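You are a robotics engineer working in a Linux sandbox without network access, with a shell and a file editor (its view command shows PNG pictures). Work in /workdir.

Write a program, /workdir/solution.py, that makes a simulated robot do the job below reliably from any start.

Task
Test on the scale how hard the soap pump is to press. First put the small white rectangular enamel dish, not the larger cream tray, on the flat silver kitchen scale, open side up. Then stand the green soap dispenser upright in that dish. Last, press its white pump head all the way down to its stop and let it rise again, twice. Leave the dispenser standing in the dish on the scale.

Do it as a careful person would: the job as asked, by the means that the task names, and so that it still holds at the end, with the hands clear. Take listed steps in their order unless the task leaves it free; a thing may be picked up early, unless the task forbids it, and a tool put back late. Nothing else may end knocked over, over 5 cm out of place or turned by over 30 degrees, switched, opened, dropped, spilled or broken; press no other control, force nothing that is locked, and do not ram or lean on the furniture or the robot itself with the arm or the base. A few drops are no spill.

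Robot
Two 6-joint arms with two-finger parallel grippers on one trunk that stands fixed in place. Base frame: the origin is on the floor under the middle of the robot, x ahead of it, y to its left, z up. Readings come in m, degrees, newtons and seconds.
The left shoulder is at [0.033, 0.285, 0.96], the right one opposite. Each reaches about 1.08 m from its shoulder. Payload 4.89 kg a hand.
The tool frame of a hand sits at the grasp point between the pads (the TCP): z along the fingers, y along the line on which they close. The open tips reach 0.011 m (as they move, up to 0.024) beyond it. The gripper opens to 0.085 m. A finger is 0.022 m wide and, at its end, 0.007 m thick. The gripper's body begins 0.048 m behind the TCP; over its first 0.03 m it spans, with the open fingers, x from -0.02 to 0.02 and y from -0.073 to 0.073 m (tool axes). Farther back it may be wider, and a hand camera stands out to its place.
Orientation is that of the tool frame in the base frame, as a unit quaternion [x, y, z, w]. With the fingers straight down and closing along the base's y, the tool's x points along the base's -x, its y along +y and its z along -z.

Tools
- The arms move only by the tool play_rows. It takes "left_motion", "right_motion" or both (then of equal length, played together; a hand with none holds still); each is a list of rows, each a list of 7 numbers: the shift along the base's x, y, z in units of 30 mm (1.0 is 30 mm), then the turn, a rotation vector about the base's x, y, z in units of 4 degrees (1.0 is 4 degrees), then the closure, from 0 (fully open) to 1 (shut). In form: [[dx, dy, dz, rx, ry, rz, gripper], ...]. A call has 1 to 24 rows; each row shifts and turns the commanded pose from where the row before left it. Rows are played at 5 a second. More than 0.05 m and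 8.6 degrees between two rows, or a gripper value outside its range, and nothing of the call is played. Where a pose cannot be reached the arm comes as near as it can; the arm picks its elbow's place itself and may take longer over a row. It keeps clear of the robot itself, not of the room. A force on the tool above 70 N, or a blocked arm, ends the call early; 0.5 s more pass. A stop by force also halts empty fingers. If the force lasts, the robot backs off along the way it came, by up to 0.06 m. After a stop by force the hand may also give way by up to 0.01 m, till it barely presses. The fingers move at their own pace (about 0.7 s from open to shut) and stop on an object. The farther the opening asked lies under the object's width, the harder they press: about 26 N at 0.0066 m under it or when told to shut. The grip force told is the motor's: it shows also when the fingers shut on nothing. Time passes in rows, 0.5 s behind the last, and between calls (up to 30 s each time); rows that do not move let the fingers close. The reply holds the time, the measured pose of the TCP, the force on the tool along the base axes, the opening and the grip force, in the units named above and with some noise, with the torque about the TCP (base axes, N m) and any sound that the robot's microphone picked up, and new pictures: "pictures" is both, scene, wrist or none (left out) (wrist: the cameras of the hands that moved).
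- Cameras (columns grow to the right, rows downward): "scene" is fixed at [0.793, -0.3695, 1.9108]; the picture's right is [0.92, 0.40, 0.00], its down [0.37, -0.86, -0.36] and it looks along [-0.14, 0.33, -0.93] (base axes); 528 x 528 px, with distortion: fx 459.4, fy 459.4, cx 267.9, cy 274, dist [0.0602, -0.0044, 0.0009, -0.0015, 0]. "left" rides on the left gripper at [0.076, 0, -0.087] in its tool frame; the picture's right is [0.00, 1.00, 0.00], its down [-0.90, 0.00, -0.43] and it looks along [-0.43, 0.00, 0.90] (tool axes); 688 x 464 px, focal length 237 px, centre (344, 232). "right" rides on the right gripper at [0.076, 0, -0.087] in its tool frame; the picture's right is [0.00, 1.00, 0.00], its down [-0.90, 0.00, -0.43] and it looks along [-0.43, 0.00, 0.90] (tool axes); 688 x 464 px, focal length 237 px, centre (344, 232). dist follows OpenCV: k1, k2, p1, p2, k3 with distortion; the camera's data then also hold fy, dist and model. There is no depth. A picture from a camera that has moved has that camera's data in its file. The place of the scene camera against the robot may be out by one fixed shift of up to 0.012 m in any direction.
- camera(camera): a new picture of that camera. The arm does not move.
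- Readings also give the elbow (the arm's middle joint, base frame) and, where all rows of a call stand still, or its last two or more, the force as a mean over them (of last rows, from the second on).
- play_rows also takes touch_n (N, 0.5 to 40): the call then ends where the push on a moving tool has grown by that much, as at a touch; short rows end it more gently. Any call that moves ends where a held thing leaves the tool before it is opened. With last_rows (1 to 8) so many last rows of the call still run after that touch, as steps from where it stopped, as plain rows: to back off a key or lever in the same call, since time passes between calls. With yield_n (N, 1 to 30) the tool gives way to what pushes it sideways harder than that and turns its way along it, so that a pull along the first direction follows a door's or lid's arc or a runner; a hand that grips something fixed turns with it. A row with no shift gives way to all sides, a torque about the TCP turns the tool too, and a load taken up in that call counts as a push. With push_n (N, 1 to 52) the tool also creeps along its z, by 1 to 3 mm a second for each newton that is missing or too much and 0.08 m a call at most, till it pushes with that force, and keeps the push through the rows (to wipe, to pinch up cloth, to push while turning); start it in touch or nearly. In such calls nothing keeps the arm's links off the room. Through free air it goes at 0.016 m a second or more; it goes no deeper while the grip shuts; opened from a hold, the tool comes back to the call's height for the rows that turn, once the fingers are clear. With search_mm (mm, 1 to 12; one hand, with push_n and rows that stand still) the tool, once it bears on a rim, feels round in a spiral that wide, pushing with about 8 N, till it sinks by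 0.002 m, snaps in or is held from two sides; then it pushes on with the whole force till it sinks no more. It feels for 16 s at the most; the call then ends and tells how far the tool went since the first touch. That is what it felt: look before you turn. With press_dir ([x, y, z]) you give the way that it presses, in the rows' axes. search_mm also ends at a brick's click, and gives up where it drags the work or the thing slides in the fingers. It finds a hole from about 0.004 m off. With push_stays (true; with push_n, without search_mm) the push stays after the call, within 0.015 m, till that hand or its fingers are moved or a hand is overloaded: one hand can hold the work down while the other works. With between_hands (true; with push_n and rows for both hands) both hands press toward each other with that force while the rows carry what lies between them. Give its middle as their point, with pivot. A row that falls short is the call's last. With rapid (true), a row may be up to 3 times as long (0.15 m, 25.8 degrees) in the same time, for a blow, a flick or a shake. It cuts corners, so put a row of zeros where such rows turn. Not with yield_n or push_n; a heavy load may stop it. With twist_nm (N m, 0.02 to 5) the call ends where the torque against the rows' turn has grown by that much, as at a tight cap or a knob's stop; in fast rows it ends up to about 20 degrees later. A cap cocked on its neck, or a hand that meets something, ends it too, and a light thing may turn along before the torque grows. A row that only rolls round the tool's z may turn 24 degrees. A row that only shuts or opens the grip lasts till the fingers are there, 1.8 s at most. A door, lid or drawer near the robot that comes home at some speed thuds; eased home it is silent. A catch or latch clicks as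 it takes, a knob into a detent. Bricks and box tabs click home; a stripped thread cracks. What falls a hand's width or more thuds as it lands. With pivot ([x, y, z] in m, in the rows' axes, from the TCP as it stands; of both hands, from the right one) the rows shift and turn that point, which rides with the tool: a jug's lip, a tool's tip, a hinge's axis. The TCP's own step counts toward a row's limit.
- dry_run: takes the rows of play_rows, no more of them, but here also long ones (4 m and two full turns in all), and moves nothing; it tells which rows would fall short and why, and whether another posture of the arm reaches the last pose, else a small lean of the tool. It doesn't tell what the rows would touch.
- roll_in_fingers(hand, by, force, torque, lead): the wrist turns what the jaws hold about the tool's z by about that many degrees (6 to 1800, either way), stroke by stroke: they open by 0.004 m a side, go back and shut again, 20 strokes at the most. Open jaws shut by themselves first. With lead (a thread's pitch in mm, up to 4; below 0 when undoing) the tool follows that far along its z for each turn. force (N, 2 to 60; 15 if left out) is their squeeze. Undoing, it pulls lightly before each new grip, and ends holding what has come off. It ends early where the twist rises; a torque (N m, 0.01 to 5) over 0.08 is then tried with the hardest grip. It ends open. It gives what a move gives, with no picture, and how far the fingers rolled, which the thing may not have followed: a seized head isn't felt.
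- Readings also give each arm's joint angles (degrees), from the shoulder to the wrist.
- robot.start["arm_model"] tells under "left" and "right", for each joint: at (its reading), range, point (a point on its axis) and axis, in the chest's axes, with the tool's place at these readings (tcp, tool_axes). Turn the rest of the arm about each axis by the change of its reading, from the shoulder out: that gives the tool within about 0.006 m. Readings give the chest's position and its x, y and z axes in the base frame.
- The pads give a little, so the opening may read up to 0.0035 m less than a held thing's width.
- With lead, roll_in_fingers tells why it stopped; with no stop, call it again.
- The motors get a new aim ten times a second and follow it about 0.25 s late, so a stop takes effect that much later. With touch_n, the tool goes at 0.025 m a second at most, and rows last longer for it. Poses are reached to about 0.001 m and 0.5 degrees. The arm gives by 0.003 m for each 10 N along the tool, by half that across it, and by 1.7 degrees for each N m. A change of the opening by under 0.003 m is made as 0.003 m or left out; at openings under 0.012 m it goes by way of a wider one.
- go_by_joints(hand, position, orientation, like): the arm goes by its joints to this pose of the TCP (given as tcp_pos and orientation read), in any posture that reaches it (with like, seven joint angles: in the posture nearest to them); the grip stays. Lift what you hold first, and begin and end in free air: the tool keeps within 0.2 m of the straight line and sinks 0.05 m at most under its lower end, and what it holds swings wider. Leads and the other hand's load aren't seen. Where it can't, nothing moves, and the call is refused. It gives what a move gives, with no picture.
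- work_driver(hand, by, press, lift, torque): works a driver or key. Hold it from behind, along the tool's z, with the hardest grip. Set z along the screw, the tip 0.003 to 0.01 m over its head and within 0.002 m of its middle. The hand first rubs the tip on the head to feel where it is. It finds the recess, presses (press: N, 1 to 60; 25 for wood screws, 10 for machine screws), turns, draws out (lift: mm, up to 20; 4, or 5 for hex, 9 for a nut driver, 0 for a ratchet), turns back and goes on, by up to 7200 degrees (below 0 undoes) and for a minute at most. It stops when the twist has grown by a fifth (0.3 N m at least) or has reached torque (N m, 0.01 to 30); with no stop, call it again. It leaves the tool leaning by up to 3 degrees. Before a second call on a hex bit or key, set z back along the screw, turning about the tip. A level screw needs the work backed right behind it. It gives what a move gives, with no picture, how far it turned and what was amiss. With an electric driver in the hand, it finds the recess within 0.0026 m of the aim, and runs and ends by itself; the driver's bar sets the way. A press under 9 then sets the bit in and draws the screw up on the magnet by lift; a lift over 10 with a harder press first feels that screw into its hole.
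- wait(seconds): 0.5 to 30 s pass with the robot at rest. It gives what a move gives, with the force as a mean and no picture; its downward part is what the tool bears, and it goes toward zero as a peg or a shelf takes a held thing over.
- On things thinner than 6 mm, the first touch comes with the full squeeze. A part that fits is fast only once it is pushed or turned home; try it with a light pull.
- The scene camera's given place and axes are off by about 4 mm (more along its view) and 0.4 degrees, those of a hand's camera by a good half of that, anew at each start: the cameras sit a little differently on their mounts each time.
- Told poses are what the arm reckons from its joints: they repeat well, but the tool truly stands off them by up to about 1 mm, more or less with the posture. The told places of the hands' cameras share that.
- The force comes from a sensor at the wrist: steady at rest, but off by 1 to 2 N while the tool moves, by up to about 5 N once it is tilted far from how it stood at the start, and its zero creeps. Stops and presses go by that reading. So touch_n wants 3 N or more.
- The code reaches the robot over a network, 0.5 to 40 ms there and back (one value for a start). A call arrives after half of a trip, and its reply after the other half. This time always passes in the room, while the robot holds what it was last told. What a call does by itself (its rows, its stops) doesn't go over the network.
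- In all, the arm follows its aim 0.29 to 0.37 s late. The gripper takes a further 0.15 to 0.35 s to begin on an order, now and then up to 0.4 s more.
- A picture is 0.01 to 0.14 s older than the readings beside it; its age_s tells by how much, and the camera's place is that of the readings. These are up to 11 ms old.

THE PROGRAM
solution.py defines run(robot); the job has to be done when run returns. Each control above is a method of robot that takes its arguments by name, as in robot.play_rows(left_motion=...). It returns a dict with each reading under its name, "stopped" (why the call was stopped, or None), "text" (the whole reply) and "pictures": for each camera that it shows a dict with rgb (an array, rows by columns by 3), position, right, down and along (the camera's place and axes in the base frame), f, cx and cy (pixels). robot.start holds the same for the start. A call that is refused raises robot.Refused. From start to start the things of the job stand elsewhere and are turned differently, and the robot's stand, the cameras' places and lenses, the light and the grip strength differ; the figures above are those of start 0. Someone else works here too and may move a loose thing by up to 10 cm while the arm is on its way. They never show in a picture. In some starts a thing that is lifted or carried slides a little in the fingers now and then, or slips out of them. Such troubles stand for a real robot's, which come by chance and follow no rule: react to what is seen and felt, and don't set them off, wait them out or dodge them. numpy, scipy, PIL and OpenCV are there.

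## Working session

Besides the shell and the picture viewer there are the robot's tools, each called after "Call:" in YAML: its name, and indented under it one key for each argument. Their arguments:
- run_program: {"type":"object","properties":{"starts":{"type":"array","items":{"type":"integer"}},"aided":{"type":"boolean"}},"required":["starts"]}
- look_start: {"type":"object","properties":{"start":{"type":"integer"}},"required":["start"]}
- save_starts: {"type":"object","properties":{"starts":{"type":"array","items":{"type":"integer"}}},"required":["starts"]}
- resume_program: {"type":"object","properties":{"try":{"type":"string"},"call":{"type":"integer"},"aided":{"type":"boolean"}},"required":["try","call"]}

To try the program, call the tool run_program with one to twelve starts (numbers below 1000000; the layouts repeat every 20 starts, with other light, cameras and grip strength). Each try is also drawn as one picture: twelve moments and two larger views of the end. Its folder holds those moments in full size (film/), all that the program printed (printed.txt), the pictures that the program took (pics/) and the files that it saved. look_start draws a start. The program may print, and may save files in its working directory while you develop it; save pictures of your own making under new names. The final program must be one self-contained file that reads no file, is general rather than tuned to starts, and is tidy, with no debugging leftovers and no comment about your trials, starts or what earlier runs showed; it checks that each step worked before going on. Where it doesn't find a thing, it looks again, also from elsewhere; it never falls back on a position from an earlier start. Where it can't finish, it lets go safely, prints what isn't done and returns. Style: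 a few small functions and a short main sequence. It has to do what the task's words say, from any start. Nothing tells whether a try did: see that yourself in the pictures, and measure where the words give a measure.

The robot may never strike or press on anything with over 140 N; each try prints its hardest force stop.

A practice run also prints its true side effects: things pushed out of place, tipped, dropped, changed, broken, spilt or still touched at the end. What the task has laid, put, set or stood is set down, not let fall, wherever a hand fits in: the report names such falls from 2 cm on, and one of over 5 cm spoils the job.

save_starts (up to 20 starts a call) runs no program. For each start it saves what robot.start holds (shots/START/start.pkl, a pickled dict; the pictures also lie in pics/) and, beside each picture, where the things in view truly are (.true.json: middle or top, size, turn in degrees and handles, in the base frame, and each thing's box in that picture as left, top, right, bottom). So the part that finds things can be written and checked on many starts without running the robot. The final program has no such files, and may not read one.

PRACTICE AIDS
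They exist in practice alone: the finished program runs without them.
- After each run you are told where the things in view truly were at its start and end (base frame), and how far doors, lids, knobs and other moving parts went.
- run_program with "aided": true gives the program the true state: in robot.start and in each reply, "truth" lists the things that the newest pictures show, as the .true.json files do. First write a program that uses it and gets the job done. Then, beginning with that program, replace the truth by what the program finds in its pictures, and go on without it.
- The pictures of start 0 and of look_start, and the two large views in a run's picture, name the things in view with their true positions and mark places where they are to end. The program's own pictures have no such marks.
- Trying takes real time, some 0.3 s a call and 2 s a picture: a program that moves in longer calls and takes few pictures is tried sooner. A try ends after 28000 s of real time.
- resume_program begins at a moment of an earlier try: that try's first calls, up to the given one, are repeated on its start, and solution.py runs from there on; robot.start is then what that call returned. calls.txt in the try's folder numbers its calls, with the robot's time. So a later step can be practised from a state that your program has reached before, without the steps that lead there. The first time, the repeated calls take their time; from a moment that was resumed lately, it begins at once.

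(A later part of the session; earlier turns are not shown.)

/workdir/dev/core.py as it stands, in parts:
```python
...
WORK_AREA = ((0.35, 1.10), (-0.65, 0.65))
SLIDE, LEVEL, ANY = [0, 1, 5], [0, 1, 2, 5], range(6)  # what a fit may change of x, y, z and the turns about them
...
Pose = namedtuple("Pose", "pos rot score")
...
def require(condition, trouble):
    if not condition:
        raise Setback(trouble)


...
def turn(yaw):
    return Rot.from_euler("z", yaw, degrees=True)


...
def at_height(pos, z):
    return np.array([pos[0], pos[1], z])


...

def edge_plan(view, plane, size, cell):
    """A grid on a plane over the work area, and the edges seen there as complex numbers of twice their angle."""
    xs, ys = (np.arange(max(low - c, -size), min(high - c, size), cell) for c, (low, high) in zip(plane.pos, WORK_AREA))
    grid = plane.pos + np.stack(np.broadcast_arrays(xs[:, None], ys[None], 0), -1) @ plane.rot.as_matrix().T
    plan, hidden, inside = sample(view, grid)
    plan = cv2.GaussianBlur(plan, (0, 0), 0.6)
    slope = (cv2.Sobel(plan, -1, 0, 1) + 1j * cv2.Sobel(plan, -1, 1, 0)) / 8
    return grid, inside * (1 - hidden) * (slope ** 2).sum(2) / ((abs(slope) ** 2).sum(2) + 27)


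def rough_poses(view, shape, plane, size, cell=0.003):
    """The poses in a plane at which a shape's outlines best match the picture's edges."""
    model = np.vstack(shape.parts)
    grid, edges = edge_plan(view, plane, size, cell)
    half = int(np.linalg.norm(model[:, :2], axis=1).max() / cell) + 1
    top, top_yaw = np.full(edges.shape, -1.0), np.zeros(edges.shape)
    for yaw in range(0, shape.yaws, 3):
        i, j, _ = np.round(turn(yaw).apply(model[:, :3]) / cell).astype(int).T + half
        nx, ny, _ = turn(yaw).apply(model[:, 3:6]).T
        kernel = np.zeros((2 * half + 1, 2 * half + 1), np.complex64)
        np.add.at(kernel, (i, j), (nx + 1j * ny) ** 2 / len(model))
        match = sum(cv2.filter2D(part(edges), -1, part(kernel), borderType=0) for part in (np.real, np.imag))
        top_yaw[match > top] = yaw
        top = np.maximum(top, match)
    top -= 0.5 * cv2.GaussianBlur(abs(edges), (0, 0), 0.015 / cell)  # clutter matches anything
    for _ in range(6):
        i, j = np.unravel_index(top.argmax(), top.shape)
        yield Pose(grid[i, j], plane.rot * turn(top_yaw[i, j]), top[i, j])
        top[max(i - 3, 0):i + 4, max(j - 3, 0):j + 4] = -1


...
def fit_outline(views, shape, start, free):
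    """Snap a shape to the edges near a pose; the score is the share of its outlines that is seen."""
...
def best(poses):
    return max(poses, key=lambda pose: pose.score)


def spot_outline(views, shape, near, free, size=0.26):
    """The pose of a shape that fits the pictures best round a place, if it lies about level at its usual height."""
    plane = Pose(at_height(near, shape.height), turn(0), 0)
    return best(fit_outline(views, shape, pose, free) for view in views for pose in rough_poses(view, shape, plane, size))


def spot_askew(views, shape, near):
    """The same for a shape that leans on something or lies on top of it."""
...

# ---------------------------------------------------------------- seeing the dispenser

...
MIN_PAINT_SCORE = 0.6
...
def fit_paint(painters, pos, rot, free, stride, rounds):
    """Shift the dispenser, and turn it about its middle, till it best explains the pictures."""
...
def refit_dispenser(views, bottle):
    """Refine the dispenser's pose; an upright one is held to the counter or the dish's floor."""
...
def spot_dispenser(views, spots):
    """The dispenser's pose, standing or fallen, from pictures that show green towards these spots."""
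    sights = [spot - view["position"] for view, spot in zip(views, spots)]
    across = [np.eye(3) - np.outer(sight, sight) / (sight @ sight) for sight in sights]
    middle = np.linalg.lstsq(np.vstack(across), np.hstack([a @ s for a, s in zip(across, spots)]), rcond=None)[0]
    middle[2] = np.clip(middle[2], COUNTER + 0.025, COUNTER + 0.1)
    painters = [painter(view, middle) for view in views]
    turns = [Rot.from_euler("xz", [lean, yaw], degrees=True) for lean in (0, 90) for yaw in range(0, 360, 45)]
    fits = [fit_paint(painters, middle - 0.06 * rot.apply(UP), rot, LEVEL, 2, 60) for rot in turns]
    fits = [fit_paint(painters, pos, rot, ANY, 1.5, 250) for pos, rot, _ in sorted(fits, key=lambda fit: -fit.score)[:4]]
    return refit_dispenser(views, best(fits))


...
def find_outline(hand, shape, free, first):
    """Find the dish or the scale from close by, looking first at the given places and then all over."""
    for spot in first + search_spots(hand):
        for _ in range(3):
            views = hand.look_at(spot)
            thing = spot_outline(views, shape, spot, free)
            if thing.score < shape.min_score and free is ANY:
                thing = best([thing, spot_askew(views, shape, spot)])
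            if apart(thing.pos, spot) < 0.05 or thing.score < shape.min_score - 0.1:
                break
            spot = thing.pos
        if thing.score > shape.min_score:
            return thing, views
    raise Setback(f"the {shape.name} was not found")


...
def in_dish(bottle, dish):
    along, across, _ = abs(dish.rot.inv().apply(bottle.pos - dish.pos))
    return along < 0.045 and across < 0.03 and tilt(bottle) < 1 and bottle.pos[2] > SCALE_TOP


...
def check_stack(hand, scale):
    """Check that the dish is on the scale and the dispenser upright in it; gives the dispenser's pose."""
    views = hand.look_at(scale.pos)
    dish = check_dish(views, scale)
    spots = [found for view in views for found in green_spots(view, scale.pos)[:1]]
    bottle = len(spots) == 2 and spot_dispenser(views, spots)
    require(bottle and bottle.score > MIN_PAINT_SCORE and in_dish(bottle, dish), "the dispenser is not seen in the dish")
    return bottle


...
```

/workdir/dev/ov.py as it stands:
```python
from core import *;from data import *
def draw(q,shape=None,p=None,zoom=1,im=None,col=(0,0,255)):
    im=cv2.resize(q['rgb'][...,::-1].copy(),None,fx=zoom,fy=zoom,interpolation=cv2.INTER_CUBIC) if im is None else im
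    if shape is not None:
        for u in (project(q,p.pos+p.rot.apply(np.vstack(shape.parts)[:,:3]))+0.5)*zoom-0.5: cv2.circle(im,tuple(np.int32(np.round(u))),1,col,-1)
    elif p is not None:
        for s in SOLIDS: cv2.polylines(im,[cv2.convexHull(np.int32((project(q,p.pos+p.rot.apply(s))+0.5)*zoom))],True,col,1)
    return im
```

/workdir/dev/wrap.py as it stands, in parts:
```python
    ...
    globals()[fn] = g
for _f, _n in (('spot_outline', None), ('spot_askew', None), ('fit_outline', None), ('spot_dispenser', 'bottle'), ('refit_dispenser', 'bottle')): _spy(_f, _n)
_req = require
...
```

```bash
cd /workdir; ls runs/018_start44 | head -80; cat runs/018_start44/log.txt | cut -c1-200 | head -120
```

```text
calls.txt
film
film.png
log.txt
pics
printed.txt
rec_003_scene.pkl
rec_005_right.pkl
rec_007_right.pkl
rec_009_scene.pkl
rec_011_right.pkl
rec_013_right.pkl
rec_015_right.pkl
rec_017_right.pkl
rec_020_right.pkl
rec_031_right.pkl
rec_033_right.pkl
rec_035_scene.pkl
rec_037_right.pkl
rec_039_right.pkl
rec_041_right.pkl
rec_043_right.pkl
rec_045_right.pkl
rec_047_right.pkl
rec_049_right.pkl
rec_051_right.pkl
rec_053_right.pkl
rec_055_right.pkl
rec_057_right.pkl
rec_059_right.pkl
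rec_061_right.pkl
rec_063_right.pkl
rec_065_right.pkl
rec_067_right.pkl
rec_069_right.pkl
rec_071_right.pkl
rec_074_right.pkl
rec_076_right.pkl
rec_078_scene.pkl
rec_080_right.pkl
rec_082_right.pkl
rec_084_right.pkl
rec_086_right.pkl
rec_088_right.pkl
rec_090_right.pkl
rec_092_right.pkl
rec_094_right.pkl
rec_096_right.pkl
rec_098_right.pkl
rec_100_right.pkl
rec_102_right.pkl
rec_104_right.pkl
rec_106_right.pkl
rec_108_right.pkl
rec_110_right.pkl
rec_112_right.pkl
rec_114_right.pkl
rec_117_right.pkl
rec_119_right.pkl
rec_121_scene.pkl
rec_123_right.pkl
rec_125_right.pkl
rec_127_right.pkl
rec_129_right.pkl
rec_131_right.pkl
rec_133_right.pkl
rec_135_right.pkl
rec_137_right.pkl
rec_139_right.pkl
rec_141_right.pkl
rec_143_right.pkl
rec_145_right.pkl
rec_147_right.pkl
rec_149_right.pkl
rec_151_right.pkl
rec_153_right.pkl
rec_155_right.pkl
rec_157_right.pkl
rec_160_right.pkl
rec_162_right.pkl
  1 2s l [400, 400, 1220] F [0.4, -0.3, -0.1] g 0.0853   
  2 4s r [400, -400, 1220] F [-0.5, 1.3, 0.2] g 0.0853   
  3 pic scene B [0.794, 0.23, 0.918] -114.0 0 D [0.77, -0.343, 0.883] -91.0 0
      spot_outline scale [702, 90, 868] h0 t0 s0.76 ERR [4, 10, 0] y0 ttNone
  4 10s r [657, 51, 1090] F [-0.1, 1.6, 0.9] g 0.0853   
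  5 pic right B [0.794, 0.23, 0.918] -114.0 0 D [0.77, -0.343, 0.883] -91.0 0
  6 12s r [658, 130, 1089] F [-1.6, 1.9, 0.1] g 0.0853   
  7 pic right B [0.794, 0.23, 0.918] -114.0 0 D [0.77, -0.343, 0.883] -91.0 0
      spot_outline scale [701, 79, 866] h0 t0 s0.82 ERR [3, -1, -2] y0 ttNone
  8 18s r [400, -399, 1221] F [0.5, 0.0, -0.8] g 0.0853   
      spot_outline dish [658, 67, 906] h1 t6 s0.24 ERR [-111, 412, 0] y2 tt0
  9 pic scene B [0.794, 0.23, 0.918] -114.0 0 D [0.77, -0.343, 0.883] -91.0 0
      spot_outline dish [771, -329, 908] h-1 t0 s0.82 ERR [1, 14, 2] y0 tt0
 10 23s r [726, -369, 1090] F [-0.7, 2.6, -0.1] g 0.0853   
 11 pic right B [0.794, 0.23, 0.918] -114.0 0 D [0.77, -0.343, 0.883] -91.0 0
 12 25s r [726, -289, 1090] F [0.1, 1.8, -0.1] g 0.0853   
 13 pic right B [0.794, 0.23, 0.918] -114.0 0 D [0.77, -0.343, 0.883] -91.0 0
      spot_outline dish [771, -342, 905] h-1 t0 s0.86 ERR [1, 1, -1] y0 tt0
 14 28s r [727, -303, 1090] F [-0.6, 2.4, 0.2] g 0.0853   
 15 pic right B [0.794, 0.23, 0.918] -114.0 0 D [0.77, -0.343, 0.883] -91.0 0
 16 30s r [726, -382, 1090] F [-0.7, 3.3, 0.9] g 0.0853   
 17 pic right B [0.794, 0.23, 0.918] -114.0 0 D [0.77, -0.343, 0.883] -91.0 0
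      spot_outline dish [771, -342, 905] h-1 t0 s0.86 ERR [1, 1, -1] y0 tt0
      spot_outline tray [768, -318, 897] h1 t0 s0.80
 18 34s r [748, -274, 1037] F [0.8, 1.8, 0.7] g 0.034   
 19 38s r [747, -274, 968] F [0.8, 2.1, 0.0] g 0.034 {'touch_n': 6}  
 20 pic right B [0.794, 0.23, 0.918] -114.0 0 D [0.77, -0.343, 0.883] -91.0 0
      fit_outline dish [771, -342, 906] h-1 t0 s0.62 ERR [1, 1, 0] y-0 tt0
 21 43s r [772, -288, 892] F [0.1, 2.9, 0.7] g 0.034 {'touch_n': 6}  
 22 45s r [772, -288, 893] F [1.1, 2.6, 1.4] g 0.0032   
 23 dry every row is in reach
 24 49s r [772, -288, 1063] F [0.5, 2.2, -2.8] g 0.0032   
INJECT drop at share 0.69
 25 52s r [675, -34, 1062] F [0.1, 2.3, -0.1] g 0.034   
 26 54s r [675, -33, 1063] F [0.7, 2.1, -0.1] g 0.0   
!!!! injected slip
 27 56s r [675, -33, 1063] F [0.4, 2.5, 0.1] g 0.0   
 28 57s r [674, -34, 1091] F [0.4, 2.1, 0.4] g 0.0   
 29 61s r [400, -400, 1220] F [-0.3, 0.8, 0.0] g 0.0848   
 30 65s r [656, 40, 1089] F [-0.3, 2.1, 0.7] g 0.0848   
 31 pic right B [0.794, 0.23, 0.918] -114.0 0 D [0.712, -0.104, 0.905] -74.0 57
 32 66s r [656, 119, 1090] F [-0.6, 2.0, 1.0] g 0.0848   
 33 pic right B [0.794, 0.23, 0.918] -114.0 0 D [0.712, -0.104, 0.905] -74.0 57
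      spot_outline scale [701, 80, 867] h0 t0 s0.82 ERR [3, 0, -1] y0 ttNone
 34 73s r [401, -400, 1220] F [-0.7, 0.9, -0.4] g 0.0848   
      spot_outline dish [721, -116, 897] h11 t5 s0.30 ERR [10, -14, -31] y-5 tt57
 35 pic scene B [0.794, 0.23, 0.918] -114.0 0 D [0.712, -0.104, 0.905] -74.0 57
      spot_outline dish [715, -308, 908] h-89 t0 s0.26 ERR [3, -204, -20] y75 tt57
 36 78s r [671, -349, 1090] F [-1.1, 2.8, 0.5] g 0.0848   
 37 pic right B [0.794, 0.23, 0.918] -114.0 0 D [0.712, -0.104, 0.905] -74.0 57
 38 79s r [670, -268, 1090] F [-1.4, 1.8, 0.5] g 0.0848   
 39 pic right B [0.794, 0.23, 0.918] -114.0 0 D [0.712, -0.104, 0.905] -74.0 57
      spot_outline dish [738, -292, 910] h4 t8 s0.44 ERR [23, -187, -17] y-12 tt57
      spot_askew dish [734, -329, 939] h2 t3 s0.48 ERR [23, -224, 11] y-14 tt57
 40 94s r [656, 39, 1090] F [-0.9, 1.8, 0.9] g 0.0848   
 41 pic right B [0.794, 0.23, 0.918] -114.0 0 D [0.712, -0.104, 0.905] -74.0 57
 42 96s r [656, 120, 1090] F [-0.1, 2.4, -0.2] g 0.0848   
 43 pic right B [0.794, 0.23, 0.918] -114.0 0 D [0.712, -0.104, 0.905] -74.0 57
      spot_outline dish [718, -101, 916] h18 t5 s0.28 ERR [6, 5, -12] y2 tt57
      spot_askew dish [773, 42, 988] h89 t21 s0.29 ERR [69, 146, 62] y73 tt57
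 44 111s r [555, -260, 1090] F [0.0, 3.1, 0.4] g 0.0848   
 45 pic right B [0.794, 0.23, 0.918] -114.0 0 D [0.712, -0.104, 0.905] -74.0 57
 46 113s r [555, -340, 1090] F [-0.5, 2.6, 0.9] g 0.0848   
 47 pic right B [0.794, 0.23, 0.918] -114.0 0 D [0.712, -0.104, 0.905] -74.0 57
      spot_outline dish [711, -317, 907] h-89 t2 s0.44 ERR [0, -213, -21] y75 tt57
      spot_askew dish [711, -317, 916] h-89 t14 s0.49 ERR [5, -213, -12] y75 tt57
 48 125s r [756, -340, 1090] F [-1.0, 2.1, 0.6] g 0.0848   
 49 pic right B [0.794, 0.23, 0.918] -114.0 0 D [0.712, -0.104, 0.905] -74.0 57
 50 127s r [755, -260, 1090] F [-0.9, 2.1, -0.3] g 0.0848   
 51 pic right B [0.794, 0.23, 0.918] -114.0 0 D [0.712, -0.104, 0.905] -74.0 57
      spot_outline dish [718, -321, 908] h-89 t5 s0.42 ERR [7, -215, -20] y75 tt57
      spot_askew dish [747, -328, 941] h2 t4 s0.51 ERR [37, -222, 13] y-14 tt57
 52 137s r [702, -288, 1090] F [-0.4, 1.9, 0.3] g 0.0848   
 53 pic right B [0.794, 0.23, 0.918] -114.0 0 D [0.712, -0.104, 0.905] -74.0 57
 54 139s r [702, -368, 1090] F [-0.4, 2.6, 0.5] g 0.0848   
 55 pic right B [0.794, 0.23, 0.918] -114.0 0 D [0.712, -0.104, 0.905] -74.0 57
      spot_outline dish [717, -324, 907] h-88 t7 s0.42 ERR [6, -217, -21] y76 tt57
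      spot_askew dish [733, -322, 958] h-1 t6 s0.52 ERR [19, -218, 30] y-17 tt57
 56 150s r [555, -139, 1090] F [-0.3, 2.4, 0.8] g 0.0848   
 57 pic right B [0.794, 0.23, 0.918] -114.0 0 D [0.712, -0.104, 0.905] -74.0 57
 58 151s r [555, -60, 1090] F [-0.3, 2.0, -0.3] g 0.0848   
 59 pic right B [0.794, 0.23, 0.918] -114.0 0 D [0.712, -0.104, 0.905] -74.0 57
      spot_outline dish [645, 35, 919] h0 t1 s0.32 ERR [-67, 139, -9] y-16 tt57
      spot_askew dish [619, 24, 946] h2 t3 s0.35 ERR [-94, 128, 18] y-14 tt57
 60 162s r [756, -60, 1090] F [-0.3, 2.3, 0.5] g 0.0848   
 61 pic right B [0.794, 0.23, 0.918] -114.0 0 D [0.712, -0.104, 0.905] -74.0 57
 62 164s r [755, -140, 1090] F [-0.3, 2.7, -0.3] g 0.0848   
 63 pic right B [0.794, 0.23, 0.918] -114.0 0 D [0.712, -0.104, 0.905] -74.0 57
      spot_outline dish [748, -282, 901] h1 t4 s0.45 ERR [36, -180, -27] y-15 tt57
      spot_askew dish [733, -199, 990] h-84 t5 s0.37 ERR [23, -94, 62] y80 tt57
 64 175s r [555, 40, 1090] F [-0.6, 1.7, 0.9] g 0.0848   
 65 pic right B [0.794, 0.23, 0.918] -114.0 0 D [0.712, -0.104, 0.905] -74.0 57
 66 177s r [555, 120, 1090] F [-0.2, 1.5, 0.3] g 0.0848   
 67 pic right B [0.794, 0.23, 0.918] -114.0 0 D [0.712, -0.104, 0.905] -74.0 57
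      spot_outline dish [694, -107, 914] h-61 t8 s0.34 ERR [-16, -1, -14] y-77 tt57
      spot_askew dish [559, 186, 977] h1 t24 s0.31 ERR [-153, 299, 51] y-15 tt57
 68 187s r [755, 119, 1090] F [-0.6, 2.4, -0.1] g 0.0848   
 69 pic right B [0.794, 0.23, 0.918] -114.0 0 D [0.712, -0.104, 0.905] -74.0 57
 70 189s r [755, 40, 1091] F [-0.9, 3.0, 0.6] g 0.0848   
 71 pic right B [0.794, 0.23, 0.918] -114.0 0 D [0.712, -0.104, 0.905] -74.0 57
      spot_outline dish [740, -93, 912] h-68 t6 s0.33 ERR [30, 11, -16] y-84 tt57
      spot_askew dish [808, 115, 990] h-88 t12 s0.30 ERR [101, 220, 62] y76 tt57
 72 202s r [399, -399, 1219] F [0.1, 1.2, -0.1] g 0.0848   
 73 206s r [657, 39, 1090] F [-1.7, 1.8, 0.2] g 0.0848   
 74 pic right B [0.794, 0.23, 0.918] -114.0 0 D [0.712, -0.104, 0.905] -74.0 57
 75 208s r [656, 120, 1090] F [-0.5, 2.3, 1.0] g 0.0848   
 76 pic right B [0.794, 0.23, 0.918] -114.0 0 D [0.712, -0.104, 0.905] -74.0 57
      spot_outline scale [701, 80, 866] h-0 t0 s0.81 ERR [3, 0, -2] y-0 ttNone
 77 213s r [400, -400, 1219] F [-1.0, 1.0, 0.4] g 0.0848   
      spot_outline dish [726, -121, 889] h18 t12 s0.28 ERR [18, -20, -38] y2 tt57
 78 pic scene B [0.794, 0.23, 0.918] -114.0 0 D [0.712, -0.104, 0.905] -74.0 57
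      spot_outline dish [715, -308, 908] h-89 t0 s0.27 ERR [3, -204, -20] y75 tt57
 79 218s r [670, -348, 1091] F [0.0, 1.9, 0.2] g 0.0848   
 80 pic right B [0.794, 0.23, 0.918] -114.0 0 D [0.712, -0.104, 0.905] -74.0 57
 81 219s r [670, -268, 1090] F [-0.4, 2.2, 0.4] g 0.0848   
 82 pic right B [0.794, 0.23, 0.918] -114.0 0 D [0.712, -0.104, 0.905] -74.0 57
      spot_outline dish [738, -340, 911] h-3 t8 s0.41 ERR [23, -238, -17] y-19 tt57
      spot_askew dish [727, -337, 953] h-0 t3 s0.45 ERR [14, -233, 25] y-16 tt57
 83 230s r [657, 39, 1090] F [-0.3, 3.1, 0.1] g 0.0848   
 84 pic right B [0.794, 0.23, 0.918] -114.0 0 D [0.712, -0.104, 0.905] -74.0 57
```

```bash
cd /workdir/dev; python -c "
from ov import *
fs=['rec_035_scene','rec_057_right','rec_061_right','rec_063_right']
ims=[]
for f in fs:
    q=rec(f'/workdir/runs/018_start44/{f}.pkl'); im=draw(q); ims.append(cv2.resize(im,(688,464)) if 'scene' not in f else cv2.resize(im[150:400,100:470],(688,464)))
cv2.imwrite('a.png',np.vstack([np.hstack(ims[:2]),np.hstack(ims[2:])]))
"; awk 'length>120' core.py | wc -l; python -m pyflakes core.py 2>&1 | head; wc -l core.py
```

```text
3
python3.13: No module named pyflakes
805 core.py
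```

View /workdir/dev/a.png

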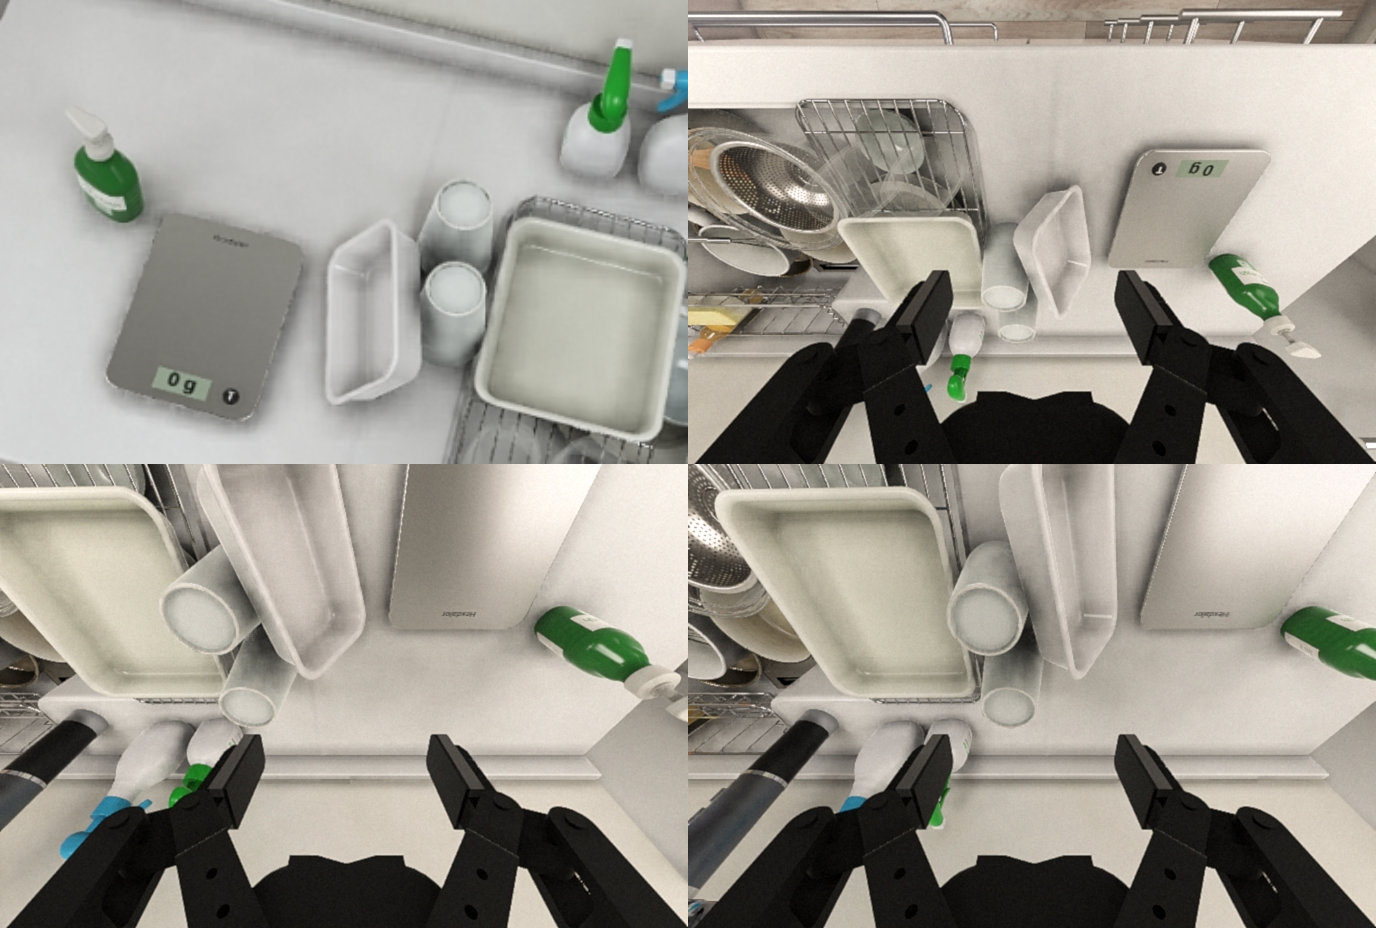

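```bash
cd /workdir/runs; grep -H "spot_askew" */log.txt | grep -v 018_start44 | cut -c1-150 | tail -50; echo; grep -H "spot_outline dish" 01[78]*/log.txt | grep -v "tt0" | grep -v start44 | cut -c1-150; cd ../dev; awk 'length>120 {print FILENAME": "FNR": "length}' core.py
```

```text
013_start7/log.txt:      spot_askew dish [779, -241, 985] h0 t5 s0.50 ERR [27, -370, 71] y-20 tt0
013_start7/log.txt:      spot_askew dish [603, -95, 904] h0 t4 s0.55 ERR [-147, -221, -10] y-20 tt0
013_start7/log.txt:      spot_askew dish [752, 128, 911] h20 t2 s0.71 ERR [2, 0, -3] y0 tt0
013_start7/log.txt:      spot_askew dish [797, 74, 1011] h-84 t3 s0.45 ERR [47, -53, 97] y76 tt0
013_start7/log.txt:      spot_askew dish [785, -293, 936] h1 t3 s0.58 ERR [36, -421, 22] y-19 tt0
013_start7/log.txt:      spot_askew dish [796, 78, 1010] h-87 t2 s0.44 ERR [46, -50, 96] y73 tt0
013_start7/log.txt:      spot_askew dish [761, -271, 913] h-87 t11 s0.62 ERR [15, -398, -1] y73 tt0
013_start7/log.txt:      spot_askew dish [787, -285, 932] h2 t5 s0.61 ERR [39, -412, 18] y-18 tt0
013_start7/log.txt:      spot_askew dish [793, -290, 931] h3 t8 s0.56 ERR [45, -417, 17] y-17 tt0
013_start7/log.txt:      spot_askew dish [604, -130, 900] h0 t8 s0.56 ERR [-146, -254, -14] y-20 tt0
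013_start7/log.txt:      spot_askew dish [783, -203, 973] h-2 t7 s0.51 ERR [32, -334, 59] y-22 tt0
013_start7/log.txt:      spot_askew dish [794, -235, 916] h-1 t16 s0.54 ERR [50, -364, 2] y-21 tt0
013_start7/log.txt:      spot_askew dish [603, -95, 904] h0 t4 s0.53 ERR [-147, -221, -10] y-20 tt0
013_start7/log.txt:      spot_askew dish [752, 128, 911] h20 t2 s0.71 ERR [2, 0, -3] y0 tt0
013_start7/log.txt:      spot_askew dish [753, 131, 897] h20 t13 s0.49 ERR [2, 8, -16] y-0 tt0
013_start7/log.txt:      spot_askew dish [785, -294, 935] h2 t3 s0.59 ERR [37, -422, 21] y-18 tt0
013_start7/log.txt:      spot_askew dish [830, 91, 979] h-83 t12 s0.47 ERR [84, -35, 65] y77 tt0
013_start7/log.txt:      spot_askew dish [763, -272, 911] h-85 t11 s0.60 ERR [17, -398, -3] y75 tt0
013_start7/log.txt:      spot_askew dish [764, -269, 918] h-90 t14 s0.59 ERR [20, -397, 4] y70 tt0
013_start7/log.txt:      spot_askew dish [786, -279, 952] h-1 t3 s0.55 ERR [35, -407, 38] y-21 tt0
013_start7/log.txt:      spot_askew dish [604, -129, 899] h0 t8 s0.57 ERR [-145, -254, -14] y-20 tt0
013_start7/log.txt:      spot_askew dish [792, -228, 931] h2 t7 s0.51 ERR [45, -355, 17] y-18 tt0
013_start7/log.txt:      spot_askew dish [787, -254, 946] h1 t2 s0.52 ERR [37, -382, 32] y-19 tt0
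013_start7/log.txt:      spot_askew dish [603, -96, 903] h0 t4 s0.53 ERR [-146, -222, -11] y-20 tt0
013_start7/log.txt:      spot_askew dish [752, 128, 911] h20 t2 s0.72 ERR [2, 0, -3] y0 tt0
013_start7/log.txt:      spot_askew dish [797, 74, 1010] h-85 t3 s0.44 ERR [47, -53, 96] y75 tt0
013_start7/log.txt:      spot_askew dish [781, -293, 943] h1 t0 s0.59 ERR [31, -420, 29] y-19 tt0
013_start7/log.txt:      spot_askew dish [815, 99, 1005] h88 t19 s0.43 ERR [73, -30, 93] y68 tt0
013_start7/log.txt:      spot_askew dish [758, -270, 908] h-88 t2 s0.59 ERR [8, -397, -6] y72 tt0
013_start7/log.txt:      spot_askew dish [796, -300, 901] h-1 t4 s0.58 ERR [44, -428, -13] y-21 tt0
013_start7/log.txt:      spot_askew dish [601, -130, 913] h-1 t5 s0.53 ERR [-151, -260, -1] y-21 tt0
013_start7/log.txt:      spot_askew dish [797, -233, 895] h0 t2 s0.64 ERR [46, -362, -19] y-20 tt0
013_start7/log.txt:      spot_askew dish [784, -257, 955] h1 t4 s0.54 ERR [33, -385, 41] y-19 tt0
013_start7/log.txt:      spot_askew dish [545, 115, 878] h89 t2 s0.49 ERR [-206, -14, -36] y69 tt0
013_start7/log.txt:      spot_askew dish [752, 128, 911] h20 t2 s0.73 ERR [2, 0, -3] y0 tt0
013_start7/log.txt:      spot_askew dish [831, 91, 977] h-83 t13 s0.48 ERR [86, -35, 64] y77 tt0
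013_start7/log.txt:      spot_askew dish [784, -294, 937] h1 t2 s0.58 ERR [35, -421, 24] y-19 tt0
013_start7/log.txt:      spot_askew dish [795, 75, 1011] h-84 t4 s0.46 ERR [45, -52, 97] y76 tt0
013_start7/log.txt:      spot_askew dish [758, -270, 907] h-88 t2 s0.58 ERR [8, -397, -7] y72 tt0
013_start7/log.txt:      spot_askew dish [795, -300, 901] h-1 t4 s0.58 ERR [44, -428, -13] y-21 tt0
013_start7/log.txt:      spot_askew dish [574, 32, 869] h-89 t20 s0.49 ERR [-184, -93, -44] y71 tt0
013_start7/log.txt:      spot_askew dish [792, -228, 929] h2 t8 s0.54 ERR [45, -355, 16] y-18 tt0
013_start7/log.txt:      spot_askew dish [773, -241, 984] h1 t14 s0.49 ERR [17, -370, 71] y-19 tt0
013_start7/log.txt:      spot_askew dish [544, 113, 881] h88 t4 s0.49 ERR [-207, -16, -33] y68 tt0
013_start7/log.txt:      spot_askew dish [752, 128, 911] h20 t1 s0.71 ERR [2, 0, -3] y0 tt0
013_start7/log.txt:      spot_askew dish [829, 94, 981] h90 t9 s0.41 ERR [82, -34, 68] y70 tt0
014_start26/log.txt:      spot_askew dish [702, 80, 914] h-0 t1 s0.55 ERR [2, 1, 0] y-0 tt0
014_start26/log.txt:      spot_askew dish [712, -317, 918] h-87 t14 s0.55 ERR [17, -395, 5] y-87 tt0
014_start26/log.txt:      spot_askew dish [736, -331, 938] h2 t3 s0.48 ERR [37, -409, 24] y2 tt0
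014_start26/log.txt:      spot_askew dish [746, -296, 983] h1 t18 s0.46 ERR [38, -375, 70] y1 tt0

018_start43/log.txt:      spot_outline dish [569, 130, 899] h89 t22 s0.24 ERR [-125, 353, -21] y88 tt23
018_start43/log.txt:      spot_outline dish [698, -233, 908] h-3 t0 s0.44 ERR [-4, -5, -14] y-4 tt23
018_start43/log.txt:      spot_outline dish [698, -236, 918] h0 t22 s0.80 ERR [-5, 0, -2] y-1 tt23
018_start43/log.txt:      spot_outline dish [697, -237, 919] h0 t23 s0.80 ERR [-5, 0, -2] y-1 tt23
core.py: 212: 122
core.py: 320: 121
core.py: 565: 121
```

```bash
cd /workdir/dev; cp core.py core_v5.py; python - <<'E'
s=open('core.py').read()
def rep(a,b):
    global s
    assert s.count(a)==1,(s.count(a),a)
    s=s.replace(a,b)
rep('''def edge_plan(view, plane, size, cell):
    """A grid on a plane over the work area, and the edges seen there as complex numbers of twice their angle."""
    xs, ys = (np.arange(max(low - c, -size), min(high - c, size), cell) for c, (low, high) in zip(plane.pos, WORK_AREA))
    grid = plane.pos + np.stack(np.broadcast_arrays(xs[:, None], ys[None], 0), -1) @ plane.rot.as_matrix().T
''','''def edge_plan(view, centre, size, cell):
    """A level grid round a point of the work area, and the edges seen there as complex numbers of twice their angle."""
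    xs, ys = (np.arange(max(low - c, -size), min(high - c, size), cell) for c, (low, high) in zip(centre, WORK_AREA))
    grid = centre + np.stack(np.broadcast_arrays(xs[:, None], ys[None], 0), -1)
''')
rep('''def rough_poses(view, shape, plane, size, cell=0.003):
    """The poses in a plane at which a shape's outlines best match the picture's edges."""
    model = np.vstack(shape.parts)
    grid, edges = edge_plan(view, plane, size, cell)
''','''def rough_poses(view, shape, near, size, cell=0.003):
    """The level poses round a place at which a shape's outlines best match the picture's edges."""
    model = np.vstack(shape.parts)
    grid, edges = edge_plan(view, at_height(near, shape.height), size, cell)
''')
rep("yield Pose(grid[i, j], plane.rot * turn(top_yaw[i, j]), top[i, j])","yield Pose(grid[i, j], turn(top_yaw[i, j]), top[i, j])")
a=s.index('def spot_outline'); b=s.index('# ---------------------------------------------------------------- seeing the dispenser')
s=s[:a]+'''def spot_outline(views, shape, near, free, size=0.26):
    """The pose of a shape that fits the pictures best round a place."""
    starts = [pose for view in views for pose in rough_poses(view, shape, near, size)]
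    return best(fit_outline(views, shape, start, free) for start in starts)


'''+s[b:]
rep('''            if thing.score < shape.min_score and free is ANY:
                thing = best([thing, spot_askew(views, shape, spot)])
''','')
rep('''    fits = [fit_paint(painters, pos, rot, ANY, 1.5, 250) for pos, rot, _ in sorted(fits, key=lambda fit: -fit.score)[:4]]
    return refit_dispenser(views, best(fits))''','''    fits.sort(key=lambda fit: -fit.score)
    return refit_dispenser(views, best(fit_paint(painters, pos, rot, ANY, 1.5, 250) for pos, rot, _ in fits[:4]))''')
rep('''    bottle = len(spots) == 2 and spot_dispenser(views, spots)
    require(bottle and bottle.score > MIN_PAINT_SCORE and in_dish(bottle, dish), "the dispenser is not seen in the dish")
''','''    require(len(spots) == 2, "the dispenser is not seen at the scale")
    bottle = spot_dispenser(views, spots)
    require(bottle.score > MIN_PAINT_SCORE and in_dish(bottle, dish), "the dispenser is not seen upright in the dish")
''')
open('core.py','w').write(s)
w=open('wrap.py').read().replace("('spot_askew', None), ","")
open('wrap.py','w').write(w)
E
awk 'length>120 {print FILENAME": "FNR": "length}' core.py; python - <<'E'
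import ast,re,collections
s=open('/workdir/dev/core.py').read(); t=ast.parse(s)
names=collections.Counter(re.findall(r'[A-Za-z_]\w*',s))
defs=[n.name for n in ast.walk(t) if isinstance(n,(ast.FunctionDef,ast.ClassDef))]+[n.id for n in ast.walk(t) if isinstance(n,ast.Name) and isinstance(n.ctx,ast.Store)]
print([d for d in set(defs) if names[d]==1])
E
cp core.py ../solution.py; cd ..; python -c "import solution"; rm -rf __pycache__; md5sum solution.py
```

```text
['run', '__init__']
6571a7f7b80d015a348ff4ec97b25573  solution.py
```

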